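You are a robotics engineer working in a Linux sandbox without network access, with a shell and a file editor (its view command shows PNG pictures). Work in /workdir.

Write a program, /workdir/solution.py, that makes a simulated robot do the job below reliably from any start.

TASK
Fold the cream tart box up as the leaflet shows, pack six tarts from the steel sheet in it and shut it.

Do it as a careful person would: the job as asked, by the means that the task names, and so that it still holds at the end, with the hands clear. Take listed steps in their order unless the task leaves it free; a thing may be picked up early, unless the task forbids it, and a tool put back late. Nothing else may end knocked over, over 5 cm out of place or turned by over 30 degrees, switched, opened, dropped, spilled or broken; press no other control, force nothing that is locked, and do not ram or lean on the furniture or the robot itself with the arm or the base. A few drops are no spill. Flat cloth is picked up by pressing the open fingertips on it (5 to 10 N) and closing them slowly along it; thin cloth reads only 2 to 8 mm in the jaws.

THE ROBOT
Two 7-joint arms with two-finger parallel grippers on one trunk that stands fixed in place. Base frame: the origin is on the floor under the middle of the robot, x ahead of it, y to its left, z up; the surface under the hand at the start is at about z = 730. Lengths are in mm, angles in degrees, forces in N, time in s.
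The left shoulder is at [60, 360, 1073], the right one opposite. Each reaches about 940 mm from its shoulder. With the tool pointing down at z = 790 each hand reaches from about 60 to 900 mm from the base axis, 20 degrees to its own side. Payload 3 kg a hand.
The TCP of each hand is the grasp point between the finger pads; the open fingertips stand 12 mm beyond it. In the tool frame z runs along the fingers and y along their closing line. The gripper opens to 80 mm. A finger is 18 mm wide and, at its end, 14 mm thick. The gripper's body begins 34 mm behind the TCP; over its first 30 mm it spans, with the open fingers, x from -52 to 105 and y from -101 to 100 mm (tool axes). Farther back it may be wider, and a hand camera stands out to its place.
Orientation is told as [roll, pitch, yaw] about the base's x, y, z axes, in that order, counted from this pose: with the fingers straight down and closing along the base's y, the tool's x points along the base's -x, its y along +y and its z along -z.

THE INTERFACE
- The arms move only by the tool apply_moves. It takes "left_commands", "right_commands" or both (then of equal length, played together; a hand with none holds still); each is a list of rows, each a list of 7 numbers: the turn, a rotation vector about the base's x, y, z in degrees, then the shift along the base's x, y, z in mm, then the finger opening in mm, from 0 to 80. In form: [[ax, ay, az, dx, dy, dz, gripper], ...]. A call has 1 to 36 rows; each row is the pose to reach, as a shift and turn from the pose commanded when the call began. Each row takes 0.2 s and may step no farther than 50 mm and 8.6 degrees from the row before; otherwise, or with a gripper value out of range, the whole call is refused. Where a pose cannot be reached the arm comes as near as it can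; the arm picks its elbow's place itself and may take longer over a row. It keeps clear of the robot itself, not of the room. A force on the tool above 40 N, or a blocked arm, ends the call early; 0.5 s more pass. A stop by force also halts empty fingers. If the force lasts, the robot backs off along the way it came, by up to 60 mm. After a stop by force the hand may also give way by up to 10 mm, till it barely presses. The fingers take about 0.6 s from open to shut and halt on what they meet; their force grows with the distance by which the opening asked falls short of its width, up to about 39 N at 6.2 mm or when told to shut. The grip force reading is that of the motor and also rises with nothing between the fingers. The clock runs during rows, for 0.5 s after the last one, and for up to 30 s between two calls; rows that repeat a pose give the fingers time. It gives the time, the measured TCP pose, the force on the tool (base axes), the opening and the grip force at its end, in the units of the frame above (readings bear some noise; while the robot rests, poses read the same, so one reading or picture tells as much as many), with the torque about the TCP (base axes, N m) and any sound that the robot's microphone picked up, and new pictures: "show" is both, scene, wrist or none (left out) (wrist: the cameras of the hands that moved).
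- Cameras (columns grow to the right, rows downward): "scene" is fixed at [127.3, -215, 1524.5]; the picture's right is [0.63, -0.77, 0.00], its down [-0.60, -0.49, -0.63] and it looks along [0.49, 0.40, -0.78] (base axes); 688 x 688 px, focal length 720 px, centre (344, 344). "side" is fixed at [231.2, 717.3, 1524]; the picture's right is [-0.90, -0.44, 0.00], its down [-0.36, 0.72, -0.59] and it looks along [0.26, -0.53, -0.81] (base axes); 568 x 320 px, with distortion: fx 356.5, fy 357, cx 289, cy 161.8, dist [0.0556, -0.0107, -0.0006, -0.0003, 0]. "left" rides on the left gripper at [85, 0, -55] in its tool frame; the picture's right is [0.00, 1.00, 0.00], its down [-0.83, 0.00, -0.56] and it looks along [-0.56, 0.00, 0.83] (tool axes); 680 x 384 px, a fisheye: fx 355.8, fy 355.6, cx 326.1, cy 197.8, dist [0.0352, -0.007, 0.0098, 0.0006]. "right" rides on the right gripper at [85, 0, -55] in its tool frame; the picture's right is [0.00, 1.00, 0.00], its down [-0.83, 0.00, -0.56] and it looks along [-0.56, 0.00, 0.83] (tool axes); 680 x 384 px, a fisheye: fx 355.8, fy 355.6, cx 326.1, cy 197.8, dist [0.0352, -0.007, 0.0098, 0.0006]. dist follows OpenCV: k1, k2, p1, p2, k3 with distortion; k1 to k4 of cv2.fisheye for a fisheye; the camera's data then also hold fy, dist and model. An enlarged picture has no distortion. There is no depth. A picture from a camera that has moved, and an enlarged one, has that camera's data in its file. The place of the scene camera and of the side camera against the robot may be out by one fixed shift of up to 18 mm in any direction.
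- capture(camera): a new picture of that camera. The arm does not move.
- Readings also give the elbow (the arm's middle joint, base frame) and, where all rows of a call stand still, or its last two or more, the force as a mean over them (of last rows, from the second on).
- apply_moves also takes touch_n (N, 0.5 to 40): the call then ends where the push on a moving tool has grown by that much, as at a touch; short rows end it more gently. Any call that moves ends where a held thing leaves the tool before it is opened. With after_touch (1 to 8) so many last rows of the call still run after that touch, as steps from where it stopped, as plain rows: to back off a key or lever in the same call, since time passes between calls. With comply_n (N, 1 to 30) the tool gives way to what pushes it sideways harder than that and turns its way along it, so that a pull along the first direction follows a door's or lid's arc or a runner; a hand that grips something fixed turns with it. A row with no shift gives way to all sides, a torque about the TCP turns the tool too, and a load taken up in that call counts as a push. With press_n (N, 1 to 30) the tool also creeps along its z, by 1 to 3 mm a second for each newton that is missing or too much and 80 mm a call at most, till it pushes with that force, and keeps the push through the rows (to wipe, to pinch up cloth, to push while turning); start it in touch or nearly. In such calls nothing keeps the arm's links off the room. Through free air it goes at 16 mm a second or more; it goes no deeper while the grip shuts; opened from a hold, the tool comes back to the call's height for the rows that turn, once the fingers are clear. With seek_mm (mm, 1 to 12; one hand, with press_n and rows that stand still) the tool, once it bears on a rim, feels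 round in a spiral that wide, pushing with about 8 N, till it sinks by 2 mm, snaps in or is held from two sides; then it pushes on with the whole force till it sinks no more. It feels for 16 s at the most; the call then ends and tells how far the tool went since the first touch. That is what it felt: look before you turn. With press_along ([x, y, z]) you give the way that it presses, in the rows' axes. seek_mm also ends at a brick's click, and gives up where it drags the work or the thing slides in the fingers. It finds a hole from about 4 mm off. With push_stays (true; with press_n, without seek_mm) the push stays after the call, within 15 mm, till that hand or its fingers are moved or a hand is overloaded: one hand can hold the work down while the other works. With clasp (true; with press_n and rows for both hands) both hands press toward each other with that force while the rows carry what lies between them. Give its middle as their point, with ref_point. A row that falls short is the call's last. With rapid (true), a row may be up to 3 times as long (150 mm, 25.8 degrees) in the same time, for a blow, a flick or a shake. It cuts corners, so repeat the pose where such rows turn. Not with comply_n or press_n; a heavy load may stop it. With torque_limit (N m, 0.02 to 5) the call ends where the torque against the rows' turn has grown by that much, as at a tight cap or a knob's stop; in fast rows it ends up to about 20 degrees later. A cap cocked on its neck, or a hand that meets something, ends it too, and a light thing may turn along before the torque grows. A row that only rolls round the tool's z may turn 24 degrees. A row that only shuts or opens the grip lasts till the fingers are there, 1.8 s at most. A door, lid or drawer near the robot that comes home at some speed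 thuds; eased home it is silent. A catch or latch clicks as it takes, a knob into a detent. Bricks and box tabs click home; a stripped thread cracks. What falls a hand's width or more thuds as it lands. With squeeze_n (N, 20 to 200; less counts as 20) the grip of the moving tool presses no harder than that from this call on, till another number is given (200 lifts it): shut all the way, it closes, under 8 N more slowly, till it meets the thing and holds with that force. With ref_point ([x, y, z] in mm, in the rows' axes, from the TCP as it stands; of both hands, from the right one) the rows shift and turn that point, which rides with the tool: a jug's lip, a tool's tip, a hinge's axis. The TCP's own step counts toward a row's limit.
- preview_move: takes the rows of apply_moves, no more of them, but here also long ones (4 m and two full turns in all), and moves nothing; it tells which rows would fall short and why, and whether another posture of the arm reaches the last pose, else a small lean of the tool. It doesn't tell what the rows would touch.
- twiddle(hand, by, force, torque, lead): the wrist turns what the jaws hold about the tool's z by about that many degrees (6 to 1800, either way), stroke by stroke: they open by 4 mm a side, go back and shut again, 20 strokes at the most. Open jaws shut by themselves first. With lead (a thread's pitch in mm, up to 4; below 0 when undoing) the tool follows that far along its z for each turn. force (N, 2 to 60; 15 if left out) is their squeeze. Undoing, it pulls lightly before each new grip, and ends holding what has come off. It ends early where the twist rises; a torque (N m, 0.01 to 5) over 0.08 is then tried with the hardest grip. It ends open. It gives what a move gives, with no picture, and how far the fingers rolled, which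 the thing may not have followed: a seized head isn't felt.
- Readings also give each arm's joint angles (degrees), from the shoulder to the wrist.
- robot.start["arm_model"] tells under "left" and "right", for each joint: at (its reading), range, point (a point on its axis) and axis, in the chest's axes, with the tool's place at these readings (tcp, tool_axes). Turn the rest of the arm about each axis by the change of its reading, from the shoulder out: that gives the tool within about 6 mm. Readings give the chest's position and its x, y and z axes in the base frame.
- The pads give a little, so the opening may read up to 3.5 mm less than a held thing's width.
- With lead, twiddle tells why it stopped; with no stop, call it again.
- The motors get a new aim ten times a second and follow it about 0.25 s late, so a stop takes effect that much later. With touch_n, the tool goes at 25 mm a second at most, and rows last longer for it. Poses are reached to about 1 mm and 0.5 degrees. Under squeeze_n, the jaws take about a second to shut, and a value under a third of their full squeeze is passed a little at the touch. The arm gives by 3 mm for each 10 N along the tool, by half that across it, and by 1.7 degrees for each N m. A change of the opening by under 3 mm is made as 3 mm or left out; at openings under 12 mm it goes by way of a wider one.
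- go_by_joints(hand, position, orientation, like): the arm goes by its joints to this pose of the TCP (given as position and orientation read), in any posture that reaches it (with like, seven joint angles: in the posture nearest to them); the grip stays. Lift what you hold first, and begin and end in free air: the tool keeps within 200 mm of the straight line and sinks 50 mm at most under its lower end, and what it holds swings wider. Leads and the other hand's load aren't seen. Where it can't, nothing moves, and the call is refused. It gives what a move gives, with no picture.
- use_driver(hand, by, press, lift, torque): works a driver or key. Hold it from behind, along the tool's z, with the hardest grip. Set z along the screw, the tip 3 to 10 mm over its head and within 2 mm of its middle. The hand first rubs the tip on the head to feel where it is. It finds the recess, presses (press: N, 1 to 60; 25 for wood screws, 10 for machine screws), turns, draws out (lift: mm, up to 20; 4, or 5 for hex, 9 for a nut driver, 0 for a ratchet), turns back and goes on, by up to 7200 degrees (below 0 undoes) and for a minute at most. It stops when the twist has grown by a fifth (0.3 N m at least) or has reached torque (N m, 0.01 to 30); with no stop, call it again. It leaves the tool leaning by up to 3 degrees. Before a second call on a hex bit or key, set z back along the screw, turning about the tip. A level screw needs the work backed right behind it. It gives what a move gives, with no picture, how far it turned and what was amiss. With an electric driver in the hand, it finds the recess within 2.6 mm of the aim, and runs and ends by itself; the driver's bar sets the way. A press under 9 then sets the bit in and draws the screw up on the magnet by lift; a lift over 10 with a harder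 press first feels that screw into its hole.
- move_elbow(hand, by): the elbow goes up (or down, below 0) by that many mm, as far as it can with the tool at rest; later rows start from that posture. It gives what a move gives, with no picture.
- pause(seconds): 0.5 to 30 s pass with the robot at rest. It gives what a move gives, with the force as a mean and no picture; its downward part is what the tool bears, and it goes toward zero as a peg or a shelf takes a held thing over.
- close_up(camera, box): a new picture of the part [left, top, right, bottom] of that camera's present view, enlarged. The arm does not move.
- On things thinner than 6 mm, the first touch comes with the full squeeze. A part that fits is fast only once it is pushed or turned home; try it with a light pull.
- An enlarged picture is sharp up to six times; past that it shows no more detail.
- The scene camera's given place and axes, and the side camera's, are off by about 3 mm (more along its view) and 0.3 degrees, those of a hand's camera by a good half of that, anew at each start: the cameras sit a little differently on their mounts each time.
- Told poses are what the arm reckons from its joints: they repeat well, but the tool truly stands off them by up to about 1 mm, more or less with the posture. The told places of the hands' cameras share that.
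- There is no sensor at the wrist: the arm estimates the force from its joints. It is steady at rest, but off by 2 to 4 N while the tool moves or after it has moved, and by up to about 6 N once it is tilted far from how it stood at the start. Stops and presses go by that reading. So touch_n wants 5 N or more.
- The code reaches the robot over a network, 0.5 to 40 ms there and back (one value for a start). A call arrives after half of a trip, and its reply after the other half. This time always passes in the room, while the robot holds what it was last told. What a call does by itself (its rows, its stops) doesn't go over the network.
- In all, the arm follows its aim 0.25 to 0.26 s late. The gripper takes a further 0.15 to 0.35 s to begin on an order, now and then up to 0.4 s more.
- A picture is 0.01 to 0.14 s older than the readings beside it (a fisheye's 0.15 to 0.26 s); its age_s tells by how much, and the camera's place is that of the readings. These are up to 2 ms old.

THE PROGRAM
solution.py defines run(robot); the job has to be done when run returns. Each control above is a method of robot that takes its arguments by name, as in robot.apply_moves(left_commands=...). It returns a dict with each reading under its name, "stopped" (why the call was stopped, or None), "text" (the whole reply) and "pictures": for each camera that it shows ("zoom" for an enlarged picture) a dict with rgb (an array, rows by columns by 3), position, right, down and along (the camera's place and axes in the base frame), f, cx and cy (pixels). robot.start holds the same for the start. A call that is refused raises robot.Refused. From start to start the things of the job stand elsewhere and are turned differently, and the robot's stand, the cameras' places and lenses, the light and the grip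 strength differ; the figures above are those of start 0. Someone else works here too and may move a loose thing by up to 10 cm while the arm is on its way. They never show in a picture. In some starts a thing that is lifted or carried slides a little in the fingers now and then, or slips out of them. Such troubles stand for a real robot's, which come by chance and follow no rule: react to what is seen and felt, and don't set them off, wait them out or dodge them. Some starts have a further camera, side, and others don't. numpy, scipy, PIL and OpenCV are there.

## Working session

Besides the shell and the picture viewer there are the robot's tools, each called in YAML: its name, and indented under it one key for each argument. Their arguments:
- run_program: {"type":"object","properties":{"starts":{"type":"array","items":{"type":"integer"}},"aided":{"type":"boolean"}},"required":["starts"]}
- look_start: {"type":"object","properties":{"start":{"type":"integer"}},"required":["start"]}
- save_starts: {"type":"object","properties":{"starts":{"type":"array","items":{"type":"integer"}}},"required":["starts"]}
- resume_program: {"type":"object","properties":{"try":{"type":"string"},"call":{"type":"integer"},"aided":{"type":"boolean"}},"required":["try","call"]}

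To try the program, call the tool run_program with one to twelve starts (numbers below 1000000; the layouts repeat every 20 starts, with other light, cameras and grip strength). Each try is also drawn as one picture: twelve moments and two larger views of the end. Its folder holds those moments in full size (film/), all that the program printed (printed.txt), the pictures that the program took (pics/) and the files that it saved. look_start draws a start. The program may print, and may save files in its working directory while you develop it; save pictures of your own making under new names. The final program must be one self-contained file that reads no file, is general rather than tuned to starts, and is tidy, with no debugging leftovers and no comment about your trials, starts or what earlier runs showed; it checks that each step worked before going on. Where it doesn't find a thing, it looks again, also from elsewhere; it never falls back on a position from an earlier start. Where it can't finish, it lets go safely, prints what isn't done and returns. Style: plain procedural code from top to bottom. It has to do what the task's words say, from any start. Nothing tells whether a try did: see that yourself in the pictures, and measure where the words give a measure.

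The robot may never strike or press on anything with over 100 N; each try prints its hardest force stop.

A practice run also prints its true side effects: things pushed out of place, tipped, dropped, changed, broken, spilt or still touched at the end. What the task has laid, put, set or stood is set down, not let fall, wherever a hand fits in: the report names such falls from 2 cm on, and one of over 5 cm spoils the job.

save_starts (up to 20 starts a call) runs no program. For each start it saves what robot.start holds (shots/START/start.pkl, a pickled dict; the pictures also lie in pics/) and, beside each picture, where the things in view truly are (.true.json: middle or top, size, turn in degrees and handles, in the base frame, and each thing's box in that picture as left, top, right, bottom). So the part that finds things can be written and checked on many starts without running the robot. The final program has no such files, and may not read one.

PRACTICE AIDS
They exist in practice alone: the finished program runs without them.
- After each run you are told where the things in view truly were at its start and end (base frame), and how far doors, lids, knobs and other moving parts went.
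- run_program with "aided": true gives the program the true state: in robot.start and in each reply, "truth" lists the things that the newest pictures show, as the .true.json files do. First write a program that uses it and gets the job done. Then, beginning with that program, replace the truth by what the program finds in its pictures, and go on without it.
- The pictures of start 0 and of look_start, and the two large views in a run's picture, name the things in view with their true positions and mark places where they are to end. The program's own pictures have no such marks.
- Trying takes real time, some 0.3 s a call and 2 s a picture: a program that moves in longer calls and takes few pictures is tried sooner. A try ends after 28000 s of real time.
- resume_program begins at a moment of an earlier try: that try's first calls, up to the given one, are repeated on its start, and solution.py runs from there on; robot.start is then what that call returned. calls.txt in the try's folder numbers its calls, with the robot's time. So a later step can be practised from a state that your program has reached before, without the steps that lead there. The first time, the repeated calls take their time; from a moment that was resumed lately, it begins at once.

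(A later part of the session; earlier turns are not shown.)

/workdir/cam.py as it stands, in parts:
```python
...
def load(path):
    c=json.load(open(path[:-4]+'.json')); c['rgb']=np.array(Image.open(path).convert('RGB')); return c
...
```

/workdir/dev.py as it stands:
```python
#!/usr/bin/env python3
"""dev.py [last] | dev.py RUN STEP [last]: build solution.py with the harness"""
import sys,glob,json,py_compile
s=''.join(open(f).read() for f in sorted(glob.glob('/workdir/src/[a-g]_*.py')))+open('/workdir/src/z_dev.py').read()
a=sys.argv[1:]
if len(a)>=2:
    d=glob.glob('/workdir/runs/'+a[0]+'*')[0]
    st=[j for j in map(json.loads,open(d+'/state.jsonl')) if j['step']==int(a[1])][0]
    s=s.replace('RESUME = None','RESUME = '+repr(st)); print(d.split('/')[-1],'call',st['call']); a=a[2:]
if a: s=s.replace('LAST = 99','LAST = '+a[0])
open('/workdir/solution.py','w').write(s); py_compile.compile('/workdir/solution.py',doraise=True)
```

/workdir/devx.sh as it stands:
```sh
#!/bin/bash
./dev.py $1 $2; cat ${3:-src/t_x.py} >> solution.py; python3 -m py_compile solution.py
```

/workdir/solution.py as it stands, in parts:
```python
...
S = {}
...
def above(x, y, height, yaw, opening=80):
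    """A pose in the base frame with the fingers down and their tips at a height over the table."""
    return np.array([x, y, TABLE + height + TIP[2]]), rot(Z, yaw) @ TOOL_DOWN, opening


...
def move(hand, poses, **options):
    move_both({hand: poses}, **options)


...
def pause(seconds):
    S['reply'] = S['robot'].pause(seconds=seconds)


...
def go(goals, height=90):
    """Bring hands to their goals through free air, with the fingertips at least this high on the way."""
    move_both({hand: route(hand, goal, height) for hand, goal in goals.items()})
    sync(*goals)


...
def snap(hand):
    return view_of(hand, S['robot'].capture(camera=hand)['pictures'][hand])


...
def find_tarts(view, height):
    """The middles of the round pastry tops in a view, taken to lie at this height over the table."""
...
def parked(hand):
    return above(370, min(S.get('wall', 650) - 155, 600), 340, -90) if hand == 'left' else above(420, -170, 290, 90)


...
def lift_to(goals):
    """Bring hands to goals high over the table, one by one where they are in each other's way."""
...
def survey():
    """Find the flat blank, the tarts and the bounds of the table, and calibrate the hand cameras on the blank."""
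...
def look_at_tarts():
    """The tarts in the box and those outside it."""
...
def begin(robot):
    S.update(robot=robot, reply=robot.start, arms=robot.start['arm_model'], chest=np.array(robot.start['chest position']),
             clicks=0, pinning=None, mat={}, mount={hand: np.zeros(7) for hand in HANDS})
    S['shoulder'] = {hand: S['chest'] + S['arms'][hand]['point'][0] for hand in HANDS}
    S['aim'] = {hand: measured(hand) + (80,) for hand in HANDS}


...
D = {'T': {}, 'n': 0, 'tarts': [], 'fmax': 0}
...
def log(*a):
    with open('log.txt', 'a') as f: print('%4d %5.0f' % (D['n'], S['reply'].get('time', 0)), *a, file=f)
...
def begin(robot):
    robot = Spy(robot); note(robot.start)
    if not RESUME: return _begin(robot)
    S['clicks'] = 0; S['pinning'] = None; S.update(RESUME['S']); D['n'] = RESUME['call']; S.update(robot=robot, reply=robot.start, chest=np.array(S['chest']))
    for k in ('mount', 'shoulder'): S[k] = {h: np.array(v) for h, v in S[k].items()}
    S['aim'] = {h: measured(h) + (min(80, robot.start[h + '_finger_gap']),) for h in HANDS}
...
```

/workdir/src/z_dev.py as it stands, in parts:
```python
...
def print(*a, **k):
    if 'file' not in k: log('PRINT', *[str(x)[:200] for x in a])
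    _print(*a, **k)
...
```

```bash
cd /workdir && grep ' T ' runs/092_start21/log.txt | sed -e 's/  */ /g' -e 's/stopped in //g' | cut -c1-330
```

```text
 357 758 T | 44.0: 44.1/0.0 1.1s (44.1/0.1) | 41.0: 39.5/1.6 1.2s (39.5/1.0) | 38.0: 33.0/11.5 1.0s row 1 ( (38.6/1.0) (38.0/0.9) (38.0/1.0) | open 50.0: 50.0/0.1 1.3s 
 366 768 T | 44.0: 44.1/0.1 0.9s (44.1/0.1) | 41.0: 40.9/0.0 1.2s (40.9/0.1) | 38.0: 37.2/1.4 1.2s row 1 ( (37.0/1.1) (37.0/0.9) (37.0/0.9) | open 50.0: 50.0/0.1 1.3s 
 378 780 T | 44.0: 44.1/0.0 0.9s (44.1/0.1) | 41.0: 40.9/0.0 1.2s (40.9/0.2) | 38.0: 37.4/1.6 1.2s row 1 ( (37.2/1.5) (37.2/1.6) (37.2/0.9) | lift 38.0: 37.2/1.2 1.1s (37.2/1.7) | lower 38.0: 37.2/1.5 1.4s | open 50.0: 50.2/0.2 1.1s 
 393 797 T | 45.0: 45.1/0.1 1.1s (45.1/0.2) | 41.5: 41.4/0.0 1.2s (41.4/0.0) | 38.0: 36.8/3.2 1.2s row 1 ( (36.5/2.5) | 35.0: 31.1/12.2 1.3s row 1 ( (35.3/1.1) (35.3/1.1) (35.3/0.8) | open 50.0: 50.4/0.0 1.3s 
 404 810 T | 45.0: 45.4/0.0 1.3s (45.4/0.0) | 41.5: 41.4/0.0 1.2s (41.4/0.1) | 38.0: 38.2/0.1 1.3s (38.2/0.2) | 35.0: 30.2/10.9 1.2s row 1 ( (35.7/0.6) (29.4/9.6) (35.5/1.4) | open 50.0: 49.6/0.0 1.2s 
 418 825 T | 45.0: 44.5/0.0 0.9s (44.5/0.0) | 41.5: 41.6/0.1 1.3s (41.6/0.1) | 38.0: 37.6/0.3 1.2s (37.6/0.3) | 35.0: 33.6/4.3 1.4s row 1 ( (36.3/1.3) (34.9/0.8) (35.7/5.7) | lift 35.0: 30.0/9.6 0.7s row 3 ( (35.3/0.8) | lower 35.0: 35.5/1.4 1.4s | open 50.0: 50.4/0.1 1.1s 
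 429 837 T | 42.0: 42.4/0.1 0.9s (42.4/0.1) | 37.0: 35.7/3.6 1.1s row 1 ( (35.7/3.8) (35.7/3.9) (35.7/4.1) | open 50.0: 49.6/0.1 1.3s 
 436 844 T | 42.0: 41.8/0.5 0.9s (41.8/0.5) | 37.0: 37.0/0.0 1.5s row 1 ( (37.2/1.2) (37.2/0.4) (37.2/0.8) | open 50.0: 50.2/0.0 1.2s 
 446 854 T | 42.0: 42.2/0.0 1.1s (42.2/0.1) | 37.0: 36.8/1.2 0.9s (36.3/0.7) (36.3/1.4) (36.3/1.1) | lift 37.0: 36.3/0.9 0.3s row 1 ( (36.3/0.8) | lower 37.0: 36.3/1.5 1.3s | open 50.0: 50.4/0.0 1.2s 
 455 865 T | 37.0: 32.8/11.5 1.3s row 1 ( (37.4/1.6) (37.4/1.7) (37.4/1.8) | open 50.0: 50.4/0.0 1.3s 
 460 870 T | 37.0: 32.1/10.5 1.2s row 1 ( (38.0/1.0) (31.7/9.8) (37.6/1.1) | open 50.0: 49.6/0.0 0.8s 
 468 878 T | 37.0: 37.2/3.3 1.1s (36.5/2.0) (36.5/1.9) (36.5/1.7) | lift 37.0: 36.5/1.5 0.4s row 1 ( (36.5/1.4) | lower 37.0: 36.5/1.8 1.3s | open 50.0: 49.6/0.1 0.9s 
 477 888 T | 36.0: 35.1/4.7 1.2s row 1 ( (34.9/3.9) (34.9/4.1) (34.9/4.5) | open 50.0: 50.0/0.2 1.2s 
 482 894 T | 36.0: 31.5/12.2 1.4s row 1 ( (36.3/0.1) (31.5/11.2) (36.3/0.9) | open 50.0: 50.4/0.1 1.2s 
 490 903 T | 36.0: 30.4/9.0 1.3s row 1 ( (36.5/0.7) (34.2/2.1) (35.9/0.4) | lift 36.0: 35.9/0.7 1.1s (35.9/0.7) | lower 36.0: 36.1/1.2 1.4s | open 50.0: 50.2/0.2 1.1s 
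 503 918 T | 46.0: 46.2/0.0 0.9s (46.2/0.0) | 39.0: 33.6/9.6 1.4s row 1 ( (39.1/0.8) | 36.0: 33.8/1.9 1.6s row 1 ( (36.3/2.4) (36.3/2.0) (36.3/2.0) | open 50.0: 50.4/0.1 1.1s 
 512 928 T | 46.0: 46.2/0.1 0.9s (46.2/0.0) | 39.0: 38.6/0.3 2.0s (38.9/0.7) | 36.0: 35.1/2.7 1.2s row 1 ( (35.1/2.2) (35.1/3.1) (35.1/2.2) | open 50.0: 50.0/0.0 1.1s 
 524 942 T | 46.0: 46.0/0.1 1.1s (46.0/0.0) | 39.0: 38.9/0.3 2.1s (39.1/0.3) | 36.0: 31.1/10.6 1.1s row 1 ( (36.8/1.7) (30.9/10.7) (36.3/1.6) | lift 36.0: 36.3/1.1 1.1s (36.3/1.1) | lower 36.0: 36.3/1.8 1.4s | open 50.0: 50.4/0.1 1.3s 
```

```bash
cd /workdir && cat > src/t_x.py <<'E'
def mv(tag, poses, **k):
    st = ''
    t0 = S['reply']['time']
    try: move('right', poses, **k)
    except Trouble as t: st = str(t)[:18]
    r = S['reply']
    D['line'] += ' | %s %.1f: %.1f/%.1f %.1fs %s' % (tag, poses[-1][2], r['right_finger_gap'], r['right_finger_force'], r['time'] - t0, st)
def ps():
    pause(0.5); r = S['reply']; D['line'] += ' (%.1f/%.1f)' % (r['right_finger_gap'], r['right_finger_force'])
def run(robot):
    begin(robot)
    survey()
    inside, outside = look_at_tarts()
    lift_to({'left': parked('left')})
    seqs = [(44, 41, 38), (45, 41.5, 38, 35), (42, 37), (37,), (36,), (46, 39, 36)]
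    for i, (tart, seq) in enumerate(zip(outside, seqs)):
        yaw = 60
        go({'right': above(*tart, 45, yaw, 54)}, 70)
        seen = find_tarts(snap('right'), 22.5)
        tart = min(seen, key=lambda t: np.linalg.norm(t - tart))
        D['line'] = ''
        mv('down', [above(*tart, 32, yaw, 54), above(*tart, 8, yaw, 54)], mm=8, **({'squeeze_n': 200} if i == 4 else {}))
        for rep in range(3):
            D['line'] = ''
            for o in seq:
                mv('', [above(*tart, 8, yaw, o)]); ps()
            ps(); ps()
            if rep == 2:
                mv('lift', [above(*tart, z, yaw, o) for z in (10, 13, 17)]); ps()
                mv('lower', [above(*tart, z, yaw, o) for z in (13, 10, 8, 8)])
            mv('open', [above(*tart, 8, yaw, 50)])
            log('T', D['line'])
        mv('up', [above(*tart, 45, yaw, 50)], mm=10)
E
./dev.py; cat src/t_x.py >> solution.py
```

```text
(no output)
```

run_program:
  starts: [21]
  aided: true

```text
start 21: the program ran to its end; ended at 225 s after 197 calls; force stops 0; side effects: tart broken; tart broken; tart broken; tart broken; picture: runs/093_start21/film.png
truly, at the start (base frame, mm): cream tart box middle [488.0, 308.0, 731.0], turned 43.0 degrees; tart middle [587.0, 66.0, 744.0], turned -149.0 degrees; cream tart box inside top [487.0, 309.0, 733.0], turned 43.0 degrees; tart middle [451.0, 14.0, 744.0], turned 111.0 degrees; tart middle [477.0, -55.0, 744.0], turned 136.0 degrees; tart middle [545.0, -29.0, 744.0], turned -174.0 degrees; tart middle [519.0, 40.0, 744.0], turned 161.0 degrees; tart middle [613.0, -4.0, 744.0], turned -124.0 degrees; basket middle [505.0, -275.0, 748.0], turned -90.0 degrees; cream tart box right side middle [572.0, 385.0, 731.0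], turned to 0.0 degrees (shut 90.0, open 0.0); cream tart box right back ear middle [505.0, 458.0, 731.0], turned to 0.0 degrees (shut 90.0, open 0.0); cream tart box back wall middle [421.0, 381.0, 731.0], turned to -0.0 degrees (shut 90.0, open 0.0); leaflet middle [765.0, 373.0, 863.0], turned -91.0 degrees; cream tart box right front ear middle [641.0, 310.0, 731.0], turned to -0.0 degrees (shut 90.0, open 0.0); cream tart box front wall middle [555.0, 235.0, 731.0], turned to -0.0 degrees (shut 90.0, open 0.0); cream tart box wall top middle [573.0, 216.0, 731.0], turned to -0.0 degrees (shut 90.0, open 0.0)
truly, at the end (base frame, mm): cream tart box middle [488.0, 308.0, 731.0], turned 43.0 degrees; tart middle [587.0, 65.0, 744.0], turned -149.0 degrees; cream tart box inside top [487.0, 309.0, 733.0], turned 43.0 degrees; tart middle [450.0, 15.0, 744.0], turned 111.0 degrees; tart middle [477.0, -54.0, 744.0], turned 136.0 degrees; tart middle [545.0, -29.0, 744.0], turned -177.0 degrees; tart middle [518.0, 40.0, 744.0], turned 160.0 degrees; tart middle [613.0, -3.0, 744.0], turned -120.0 degrees; steel sheet middle [532.0, 5.0, 734.0], turned -69.0 degrees; cream tart box inner wall middle [590.0, 197.0, 731.0], turned to 0.0 degrees (shut 90.0, open 0.0); cream tart box left front ear middle [473.0, 156.0, 731.0], turned to -0.0 degrees (shut 90.0, open 0.0); cream tart box wall top middle [573.0, 216.0, 731.0], turned to -0.0 degrees (shut 90.0, open 0.0); cream tart box front wall middle [555.0, 235.0, 731.0], turned to -0.0 degrees (shut 90.0, open 0.0); cream tart box left side middle [404.0, 231.0, 731.0], turned to 0.0 degrees (shut 90.0, open 0.0); cream tart box right front ear middle [641.0, 310.0, 731.0], turned to -0.0 degrees (shut 90.0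, open 0.0); cream tart box right side middle [572.0, 385.0, 731.0], turned to 0.0 degrees (shut 90.0, open 0.0)
truly, parts that move: cream tart box right side turns from 90 (shut) to 0 (open) degrees: 0 at the start, 0 to 0 on the way, 0 at the end; cream tart box right back ear turns from 90 (shut) to 0 (open) degrees: 0 at the start, 0 to 0 on the way, 0 at the end; cream tart box back wall turns from 90 (shut) to 0 (open) degrees: -0 at the start, -0 to -0 on the way, -0 at the end; cream tart box right front ear turns from 90 (shut) to 0 (open) degrees: -0 at the start, -0 to -0 on the way, -0 at the end; cream tart box front wall turns from 90 (shut) to 0 (open) degrees: -0 at the start, -0 to -0 on the way, -0 at the end; cream tart box wall top turns from 90 (shut) to 0 (open) degrees: -0 at the start, -0 to -0 on the way, -0 at the end; cream tart box right lid wing turns from 90 (shut) to 0 (open) degrees: 0 at the start, 0 to 0 on the way, 0 at the end; cream tart box lid turns from 90 (shut) to 0 (open) degrees: -0 at the start, -0 to -0 on the way, -0 at the end
```

```bash
cd /workdir && grep ' T ' runs/093_start21/log.txt | sed -e 's/  */ /g' -e 's/stopped in //g' | cut -c1-330
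```

```text
 29 39 T | 44.0: 44.1/0.1 0.9s (44.1/0.1) | 41.0: 39.5/1.2 1.2s (39.3/1.0) | 38.0: 32.8/9.3 1.0s row 1 ( (38.4/0.6) (38.4/0.3) (38.4/0.9) | open 50.0: 50.4/0.0 1.2s 
 38 48 T | 44.0: 44.3/0.1 1.0s (44.3/0.0) | 41.0: 41.4/0.1 1.2s (41.4/0.1) | 38.0: 37.4/1.5 1.2s row 1 ( (37.2/1.2) (37.2/1.2) (37.2/0.8) | open 50.0: 50.2/0.0 1.3s 
 50 62 T | 44.0: 44.1/0.0 1.3s (44.1/0.1) | 41.0: 41.2/0.1 1.2s (41.2/0.1) | 38.0: 35.9/2.9 1.3s row 1 ( (39.3/0.8) (37.6/0.1) (37.8/1.0) | lift 38.0: 37.8/0.6 1.1s (37.8/1.4) | lower 38.0: 37.8/0.5 1.3s | open 50.0: 49.8/0.0 1.0s 
 65 78 T | 45.0: 44.7/0.1 1.1s (44.7/0.0) | 41.5: 39.9/1.3 1.2s (42.6/0.0) | 38.0: 38.6/2.3 0.7s (38.2/1.1) | 35.0: 30.9/11.8 1.1s row 1 ( (35.3/1.7) (35.3/0.8) (35.3/1.7) | open 50.0: 50.2/0.0 1.3s 
 76 90 T | 45.0: 45.1/0.1 1.1s (45.1/0.0) | 41.5: 41.2/0.1 1.3s (41.2/0.1) | 38.0: 38.2/0.1 1.2s (38.2/0.1) | 35.0: 34.0/19.7 1.3s row 1 ( (35.1/1.3) (35.3/1.2) (35.3/1.4) | open 50.0: 50.2/0.0 1.2s 
 90 107 T | 45.0: 45.1/0.1 0.9s (45.1/0.1) | 41.5: 41.2/0.1 1.3s (41.2/0.0) | 38.0: 38.2/0.1 1.2s (38.2/0.1) | 35.0: 30.2/10.5 1.4s row 1 ( (35.7/0.8) (30.7/11.4) (35.7/0.6) | lift 35.0: 35.1/0.1 1.6s (35.5/0.8) | lower 35.0: 35.5/0.5 2.1s | open 50.0: 49.6/0.1 1.2s 
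 101 119 T | 42.0: 41.8/1.4 1.1s (41.8/0.6) | 37.0: 35.1/4.7 1.0s row 1 ( (37.0/6.8) (37.6/1.2) (32.3/10.8) | open 50.0: 50.0/0.1 1.2s 
 108 126 T | 42.0: 42.0/0.0 1.1s (42.0/0.0) | 37.0: 37.4/0.3 0.9s (37.2/0.7) (37.2/0.6) (37.2/0.5) | open 50.0: 50.2/0.1 1.2s 
 118 137 T | 42.0: 42.2/0.0 1.1s (42.2/0.1) | 37.0: 37.4/0.2 1.6s (37.4/1.2) (37.4/1.0) (37.4/0.2) | lift 37.0: 37.6/0.7 1.2s (36.5/0.1) | lower 37.0: 37.0/1.1 1.3s | open 50.0: 50.0/0.1 0.9s 
 127 148 T | 37.0: 32.8/12.0 1.2s row 1 ( (37.2/1.6) (37.2/1.4) (37.2/1.3) | open 50.0: 50.2/0.0 1.3s 
 132 154 T | 37.0: 31.7/10.7 1.3s row 1 ( (37.8/0.8) (31.5/9.2) (37.8/0.5) | open 50.0: 50.0/0.2 1.2s 
 140 162 T | 37.0: 31.7/10.0 1.3s row 1 ( (37.6/6.2) (31.3/8.6) (37.4/1.3) | lift 37.0: 37.4/0.7 1.1s (37.4/0.9) | lower 37.0: 37.4/1.5 1.3s | open 50.0: 50.4/0.1 1.2s 
 149 173 T | 36.0: 31.5/11.5 1.2s row 1 ( (36.5/0.9) (31.1/10.1) (36.5/1.1) | open 50.0: 49.6/0.2 1.3s 
 154 178 T | 36.0: 36.1/1.7 0.9s (35.9/0.5) (35.9/0.7) (35.9/1.7) | open 50.0: 50.0/0.1 0.9s 
 162 186 T | 36.0: 35.3/1.4 1.3s row 1 ( (35.1/1.5) (35.1/1.4) (35.1/1.3) | lift 36.0: 35.1/1.2 1.1s (35.1/1.4) | lower 36.0: 35.1/1.6 1.3s | open 50.0: 50.2/0.1 1.1s 
 175 201 T | 46.0: 46.2/0.0 1.2s (46.2/0.1) | 39.0: 33.6/9.5 1.1s row 1 ( (39.5/0.9) | 36.0: 36.3/1.4 1.1s row 1 ( (36.5/2.3) (36.5/2.2) (36.5/2.6) | open 50.0: 49.6/0.0 1.2s 
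 184 211 T | 46.0: 45.6/0.0 1.2s (45.6/0.0) | 39.0: 39.5/1.6 1.0s (39.1/1.1) | 36.0: 31.5/11.8 1.5s row 1 ( (36.5/1.3) (36.5/1.9) (36.5/1.8) | open 50.0: 50.4/0.1 1.2s 
 196 223 T | 46.0: 46.4/0.0 1.0s (46.4/0.2) | 39.0: 37.2/1.4 1.3s (40.1/0.0) | 36.0: 35.7/11.8 0.9s (36.5/0.7) (31.9/12.9) (36.8/6.4) | lift 36.0: 30.7/9.2 1.0s row 3 ( (36.5/0.9) | lower 36.0: 36.1/0.9 1.3s | open 50.0: 50.2/0.1 1.1s 
```

```bash
cd /workdir && cat > src/t_x.py <<'E'
def mv(tag, poses, **k):
    st = ''
    t0 = S['reply']['time']
    try: move('right', poses, **k)
    except Trouble as t: st = str(t)[:18]
    r = S['reply']
    D['line'] += ' | %s %s: %.1f/%.1f %.1fs %s' % (tag, '>'.join('%.1f' % o for o in dict.fromkeys(p[2] for p in poses)), r['right_finger_gap'], r['right_finger_force'], r['time'] - t0, st)
def ps():
    pause(0.5); r = S['reply']; D['line'] += ' (%.1f/%.1f)' % (r['right_finger_gap'], r['right_finger_force'])
def trace(n):
    t0 = S['reply']['time']; last = None
    for i in range(n):
        time.sleep(0.03)
        r = S['robot'].preview_move(right_commands=[[0, 0, 0, 0, 0, 0, 50]])
        if 'right_finger_gap' not in r: D['line'] += ' none ' + str(list(r)); return
        if last is None or abs(r['right_finger_gap'] - last) > 0.3:
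            last = r['right_finger_gap']; D['line'] += ' [%.2f %.1f/%.1f]' % (r['time'] - t0, last, r['right_finger_force'])
    D['line'] += ' end %.2f' % (r['time'] - t0)
def run(robot):
    begin(robot)
    inside, outside = look_at_tarts()
    lift_to({'left': parked('left')})
    tart = outside[0]; yaw = 60
    go({'right': above(*tart, 45, yaw, 54)}, 70)
    for a, b in ((37, 38.4), (37, 39), (37, 39.8), (37, 35.6), (37, 38.4)):
        D['line'] = ''
        mv('', [above(*tart, 46, yaw, a), above(*tart, 45, yaw, b), above(*tart, 46, yaw, b)]); ps(); ps()
        mv('open', [above(*tart, 45, yaw, 50)])
        mv('', [above(*tart, 45, yaw, a)]); ps(); mv('', [above(*tart, 45, yaw, b)]); ps(); ps()
        mv('open', [above(*tart, 45, yaw, 50)])
        log('T air', D['line'])
    for i, (tart, ask) in enumerate(zip(outside, (40, 40, 39.5, 38, 37, 36))):
        go({'right': above(*tart, 45, yaw, 54)}, 70)
        seen = find_tarts(snap('right'), 22.5)
        tart = min(seen, key=lambda t: np.linalg.norm(t - tart))
        D['line'] = ''
        mv('down', [above(*tart, 32, yaw, 50), above(*tart, 8, yaw, 50)], mm=8)
        for rep in range(3 if i < 3 else 2):
            D['line'] = ''
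            mv('', [above(*tart, 8.6, yaw, ask)]); trace(40 if i in (0, 3, 4, 5) else 1); ps(); ps()
            if i < 3:
                mv('lift', [above(*tart, z, yaw, ask) for z in (10, 13, 17)]); ps()
                S['robot'].capture(camera='right'); D['line'] += ' z %d' % max(t[2] for t in D['tarts'])
                mv('lower', [above(*tart, z, yaw, ask) for z in (13, 10, 8, 8)])
            mv('open', [above(*tart, 8, yaw, 50)])
            log('T', D['line'])
        mv('up', [above(*tart, 45, yaw, 50)], mm=10)
E
./devx.sh 090_start21 12
```

```text
090_start21 call 340
```

resume_program:
  try: "090_start21"
  call: 340
  aided: true

```text
start 21: the program ran to its end; ended at 925 s after 191 calls; force stops 0; side effects: tart broken; tart broken; picture: runs/094_start21/film.png
truly, at the start (base frame, mm): cream tart box middle [488.0, 308.0, 731.0], turned 43.0 degrees; tart middle [587.0, 66.0, 744.0], turned -149.0 degrees; cream tart box inside top [487.0, 309.0, 733.0], turned 43.0 degrees; tart middle [451.0, 14.0, 744.0], turned 111.0 degrees; tart middle [477.0, -55.0, 744.0], turned 136.0 degrees; tart middle [545.0, -29.0, 744.0], turned -174.0 degrees; tart middle [519.0, 40.0, 744.0], turned 161.0 degrees; tart middle [613.0, -4.0, 744.0], turned -124.0 degrees; basket middle [505.0, -275.0, 748.0], turned -90.0 degrees; cream tart box right side middle [572.0, 385.0, 731.0], turned to 0.0 degrees (shut 90.0, open 0.0); cream tart box right back ear middle [505.0, 458.0, 731.0], turned to 0.0 degrees (shut 90.0, open 0.0); cream tart box back wall middle [421.0, 381.0, 731.0], turned to -0.0 degrees (shut 90.0, open 0.0); leaflet middle [765.0, 373.0, 863.0], turned -91.0 degrees; cream tart box right front ear middle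 [641.0, 310.0, 731.0], turned to -0.0 degrees (shut 90.0, open 0.0); cream tart box front wall middle [555.0, 235.0, 731.0], turned to -0.0 degrees (shut 90.0, open 0.0); cream tart box wall top middle [573.0, 216.0, 731.0], turned to -0.0 degrees (shut 90.0, open 0.0)
truly, at the end (base frame, mm): cream tart box middle [388.0, 271.0, 731.0], turned 5.0 degrees; tart middle [587.0, 66.0, 744.0], turned -149.0 degrees; cream tart box inside top [388.0, 273.0, 733.0], turned 5.0 degrees; tart middle [450.0, 14.0, 744.0], turned 111.0 degrees; tart middle [477.0, -55.0, 744.0], turned 136.0 degrees; tart middle [545.0, -29.0, 744.0], turned -175.0 degrees; tart middle [519.0, 40.0, 744.0], turned 160.0 degrees; tart middle [613.0, -4.0, 744.0], turned -123.0 degrees; steel sheet middle [532.0, 5.0, 734.0], turned -69.0 degrees; cream tart box wall top middle [394.0, 198.0, 777.0], turned to 82.0 degrees (shut 90.0, open 0.0); cream tart box front wall middle [394.0, 195.0, 754.0], turned to 89.4 degrees (shut 90.0, open 0.0); cream tart box inner wall middle [394.0, 202.0, 755.0], turned to 97.0 degrees (shut 90.0, open 0.0); cream tart box lid flap middle [371.0, 481.0, 873.0], turned to 68.4 degrees (shut 90.0, open 0.0); cream tart box right side middle [479.0, 279.0, 754.0], turned to 89.5 degrees (shut 90.0, open 0.0); cream tart box right back ear middle [448.0, 350.0, 754.0], turned to 89.2 degrees (shut 90.0, open 0.0); cream tart box lid middle [374.0, 435.0, 808.0], turned to 5.7 degrees (shut 90.0, open 0.0)
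truly, parts that move: cream tart box right side turns from 90 (shut) to 0 (open) degrees: 0 at the start, 0 to 89.5 on the way, 89.5 at the end; cream tart box right back ear turns from 90 (shut) to 0 (open) degrees: 0 at the start, 0 to 89.2 on the way, 89.2 at the end; cream tart box back wall turns from 90 (shut) to 0 (open) degrees: -0 at the start, -0 to 37.3 on the way, 37.3 at the end; cream tart box right front ear turns from 90 (shut) to 0 (open) degrees: -0 at the start, -0 to -0 on the way, -0 at the end; cream tart box front wall turns from 90 (shut) to 0 (open) degrees: -0 at the start, -0 to 89.4 on the way, 89.4 at the end; cream tart box wall top turns from 90 (shut) to 0 (open) degrees: -0 at the start, -0 to 82 on the way, 82 at the end; cream tart box lid flap turns from 90 (shut) to 0 (open) degrees: 68.4 at the start, 68.4 to 68.4 on the way, 68.4 at the end; cream tart box right lid wing turns from 90 (shut) to 0 (open) degrees: 92.1 at the start, 92.1 to 92.1 on the way, 92.1 at the end
```

```bash
cd /workdir && grep ' T ' runs/094_start21/log.txt | sed -e 's/  */ /g' -e 's/stopped in //g' | cut -c1-330; tail -3 runs/094_start21/printed.txt
```

```text
 356 756 T air | 37.0>38.4: 38.0/0.1 1.1s (38.0/0.1) (38.0/0.0) | open 50.0: 50.0/0.1 1.3s | 37.0: 37.0/0.2 0.9s (37.0/0.0) | 38.4: 37.0/0.0 0.7s (37.0/0.0) (37.0/0.1) | open 50.0: 50.0/0.0 1.0s 
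 366 768 T air | 37.0>39.0: 39.1/0.0 1.6s (39.1/0.1) (39.1/0.0) | open 50.0: 50.0/0.1 1.2s | 37.0: 37.0/0.0 1.1s (37.0/0.0) | 39.0: 39.9/0.1 1.2s (39.9/0.1) (39.9/0.1) | open 50.0: 50.0/0.2 0.9s 
 376 779 T air | 37.0>39.8: 39.9/0.1 1.6s (39.9/0.2) (39.9/0.1) | open 50.0: 50.0/0.0 1.2s | 37.0: 37.0/0.1 0.9s (37.0/0.2) | 39.8: 39.9/0.1 1.2s (39.9/0.1) (39.9/0.1) | open 50.0: 50.0/0.1 1.2s 
 386 789 T air | 37.0>35.6: 35.9/0.0 1.1s (35.9/0.1) (35.9/0.1) | open 50.0: 50.0/0.1 1.2s | 37.0: 37.0/0.0 1.1s (37.0/0.0) | 35.6: 37.0/0.1 0.8s (37.0/0.2) (37.0/0.1) | open 50.0: 50.0/0.0 1.1s 
 396 800 T air | 37.0>38.4: 38.0/0.1 1.6s (38.0/0.0) (38.0/0.1) | open 50.0: 50.0/0.0 1.2s | 37.0: 37.0/0.1 1.1s (37.0/0.0) | 38.4: 37.0/0.1 0.7s (37.0/0.1) (37.0/0.1) | open 50.0: 50.0/0.0 1.2s 
 408 812 T | 40.0: 39.3/1.4 1.2s row 1 ( none ['stopped', 'text', 'every row is in reach', 'truth', 'pictures'] (39.3/1.0) (39.3/1.4) | lift 40.0: 39.3/0.7 1.1s (39.3/1.9) z 753 | lower 40.0: 39.3/1.6 1.4s | open 50.0: 50.2/0.1 1.1s 
 417 819 T | 40.0: 39.3/1.5 1.3s row 1 ( none ['stopped', 'text', 'every row is in reach', 'truth', 'pictures'] (39.3/1.0) (39.3/0.8) | lift 40.0: 39.3/1.0 1.2s (39.3/1.1) z 753 | lower 40.0: 39.3/1.5 1.3s | open 50.0: 50.4/0.1 0.9s 
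 426 827 T | 40.0: 39.5/1.5 1.4s row 1 ( none ['stopped', 'text', 'every row is in reach', 'truth', 'pictures'] (39.3/1.7) (39.3/1.2) | lift 40.0: 39.3/1.1 1.2s (39.3/1.2) z 753 | lower 40.0: 39.3/1.1 1.3s | open 50.0: 50.4/0.1 1.1s 
 439 839 T | 40.0: 39.7/2.1 0.9s none ['stopped', 'text', 'every row is in reach', 'truth', 'pictures'] (39.3/0.8) (39.3/0.8) | lift 40.0: 39.3/1.3 0.5s row 1 ( (39.3/0.8) z 745 | lower 40.0: 39.3/0.7 1.4s | open 50.0: 50.4/0.0 1.1s 
 448 847 T | 40.0: 39.5/1.4 1.4s row 1 ( none ['stopped', 'text', 'every row is in reach', 'truth', 'pictures'] (39.3/0.9) (39.3/1.1) | lift 40.0: 39.3/1.2 1.1s (39.3/1.1) z 752 | lower 40.0: 39.5/1.4 1.4s | open 50.0: 50.4/0.0 0.9s 
 457 854 T | 40.0: 39.5/1.2 1.3s row 1 ( none ['stopped', 'text', 'every row is in reach', 'truth', 'pictures'] (39.5/0.9) (39.5/1.2) | lift 40.0: 39.5/1.3 1.1s (39.5/1.3) z 752 | lower 40.0: 39.5/0.9 1.3s | open 50.0: 50.4/0.2 0.9s 
 470 867 T | 39.5: 39.1/1.8 1.3s row 1 ( none ['stopped', 'text', 'every row is in reach', 'truth', 'pictures'] (38.9/1.0) (38.9/0.7) | lift 39.5: 38.9/1.1 1.1s (38.9/1.6) z 753 | lower 39.5: 38.9/0.8 1.4s | open 50.0: 50.0/0.1 0.9s 
 479 875 T | 39.5: 39.1/1.1 1.3s row 1 ( none ['stopped', 'text', 'every row is in reach', 'truth', 'pictures'] (39.1/1.1) (39.1/1.1) | lift 39.5: 39.1/1.1 1.1s (39.1/1.1) z 753 | lower 39.5: 39.1/0.9 1.3s | open 50.0: 50.0/0.0 1.1s 
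 488 882 T | 39.5: 39.3/1.9 0.9s none ['stopped', 'text', 'every row is in reach', 'truth', 'pictures'] (39.1/1.5) (39.1/1.2) | lift 39.5: 39.1/1.4 0.4s row 1 ( (39.1/1.5) z 745 | lower 39.5: 39.1/0.9 1.3s | open 50.0: 50.0/0.1 1.1s 
 497 892 T | 38.0: 37.0/3.3 1.5s row 1 ( none ['stopped', 'text', 'every row is in reach', 'truth', 'pictures'] (36.8/2.7) (36.8/3.1) | open 50.0: 49.8/0.2 1.2s 
 502 897 T | 38.0: 37.0/2.6 1.3s row 1 ( none ['stopped', 'text', 'every row is in reach', 'truth', 'pictures'] (36.8/2.6) (36.8/2.8) | open 50.0: 49.8/0.0 1.2s 
 511 906 T | 37.0: 35.7/3.9 1.3s row 1 ( none ['stopped', 'text', 'every row is in reach', 'truth', 'pictures'] (35.5/3.8) (35.5/3.6) | open 50.0: 50.4/0.1 1.2s 
 516 910 T | 37.0: 32.3/11.3 1.3s row 1 ( none ['stopped', 'text', 'every row is in reach', 'truth', 'pictures'] (37.8/0.5) (31.7/10.0) | open 50.0: 50.4/0.0 0.7s 
 525 920 T | 36.0: 31.3/11.1 1.5s row 1 ( none ['stopped', 'text', 'every row is in reach', 'truth', 'pictures'] (36.3/1.3) (36.3/1.4) | open 50.0: 50.4/0.0 1.3s 
 530 924 T | 36.0: 35.1/1.9 1.2s row 1 ( none ['stopped', 'text', 'every row is in reach', 'truth', 'pictures'] (34.9/2.1) (34.9/2.9) | open 50.0: 50.0/0.1 0.9s 
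```

```bash
cd /workdir && python3 - <<'E'
import glob,json
s=set()
for f in glob.glob('shots/*/pics/*scene*.true.json')+glob.glob('shots/*/*.true.json'):
    j=json.load(open(f)); j=j if isinstance(j,list) else j.get('things',j)
    for t in j:
        if t['name'] in('tart','steel sheet'): s.add((t['name'],tuple(t['size'])))
print(s)
E
ls runs/094_start21/pics | tail -30 | tr '\n' ' '; python3 - <<'E'
from PIL import Image
import glob,numpy as np
fs=sorted(glob.glob('/workdir/runs/094_start21/pics/*right.png'))
print(len(fs))
ims=[np.array(Image.open(f).convert('RGB')) for f in fs[-16:-12]]
print(fs[-16:-12])
Image.fromarray(np.vstack([np.hstack(ims[:2]),np.hstack(ims[2:])])).save('/workdir/pics/m.png')
E
```

```text
{('steel sheet', (165.0, 235.0, 8.0)), ('tart', (42.0, 42.0, 20.0))}
447_right.json 447_right.png 455_right.json 455_right.png 464_right.json 464_right.png 474_right.json 474_right.png 479_right.json 479_right.png 487_right.json 487_right.png 496_right.json 496_right.png 505_right.json 505_right.png 510_right.json 510_right.png 519_right.json 519_right.png 528_right.json 528_right.png 537_right.json 537_right.png 542_right.json 542_right.png 556_right.json 556_right.png 571_right.json 571_right.png 17
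['/workdir/runs/094_start21/pics/391_right.png', '/workdir/runs/094_start21/pics/447_right.png', '/workdir/runs/094_start21/pics/455_right.png', '/workdir/runs/094_start21/pics/464_right.png']
```

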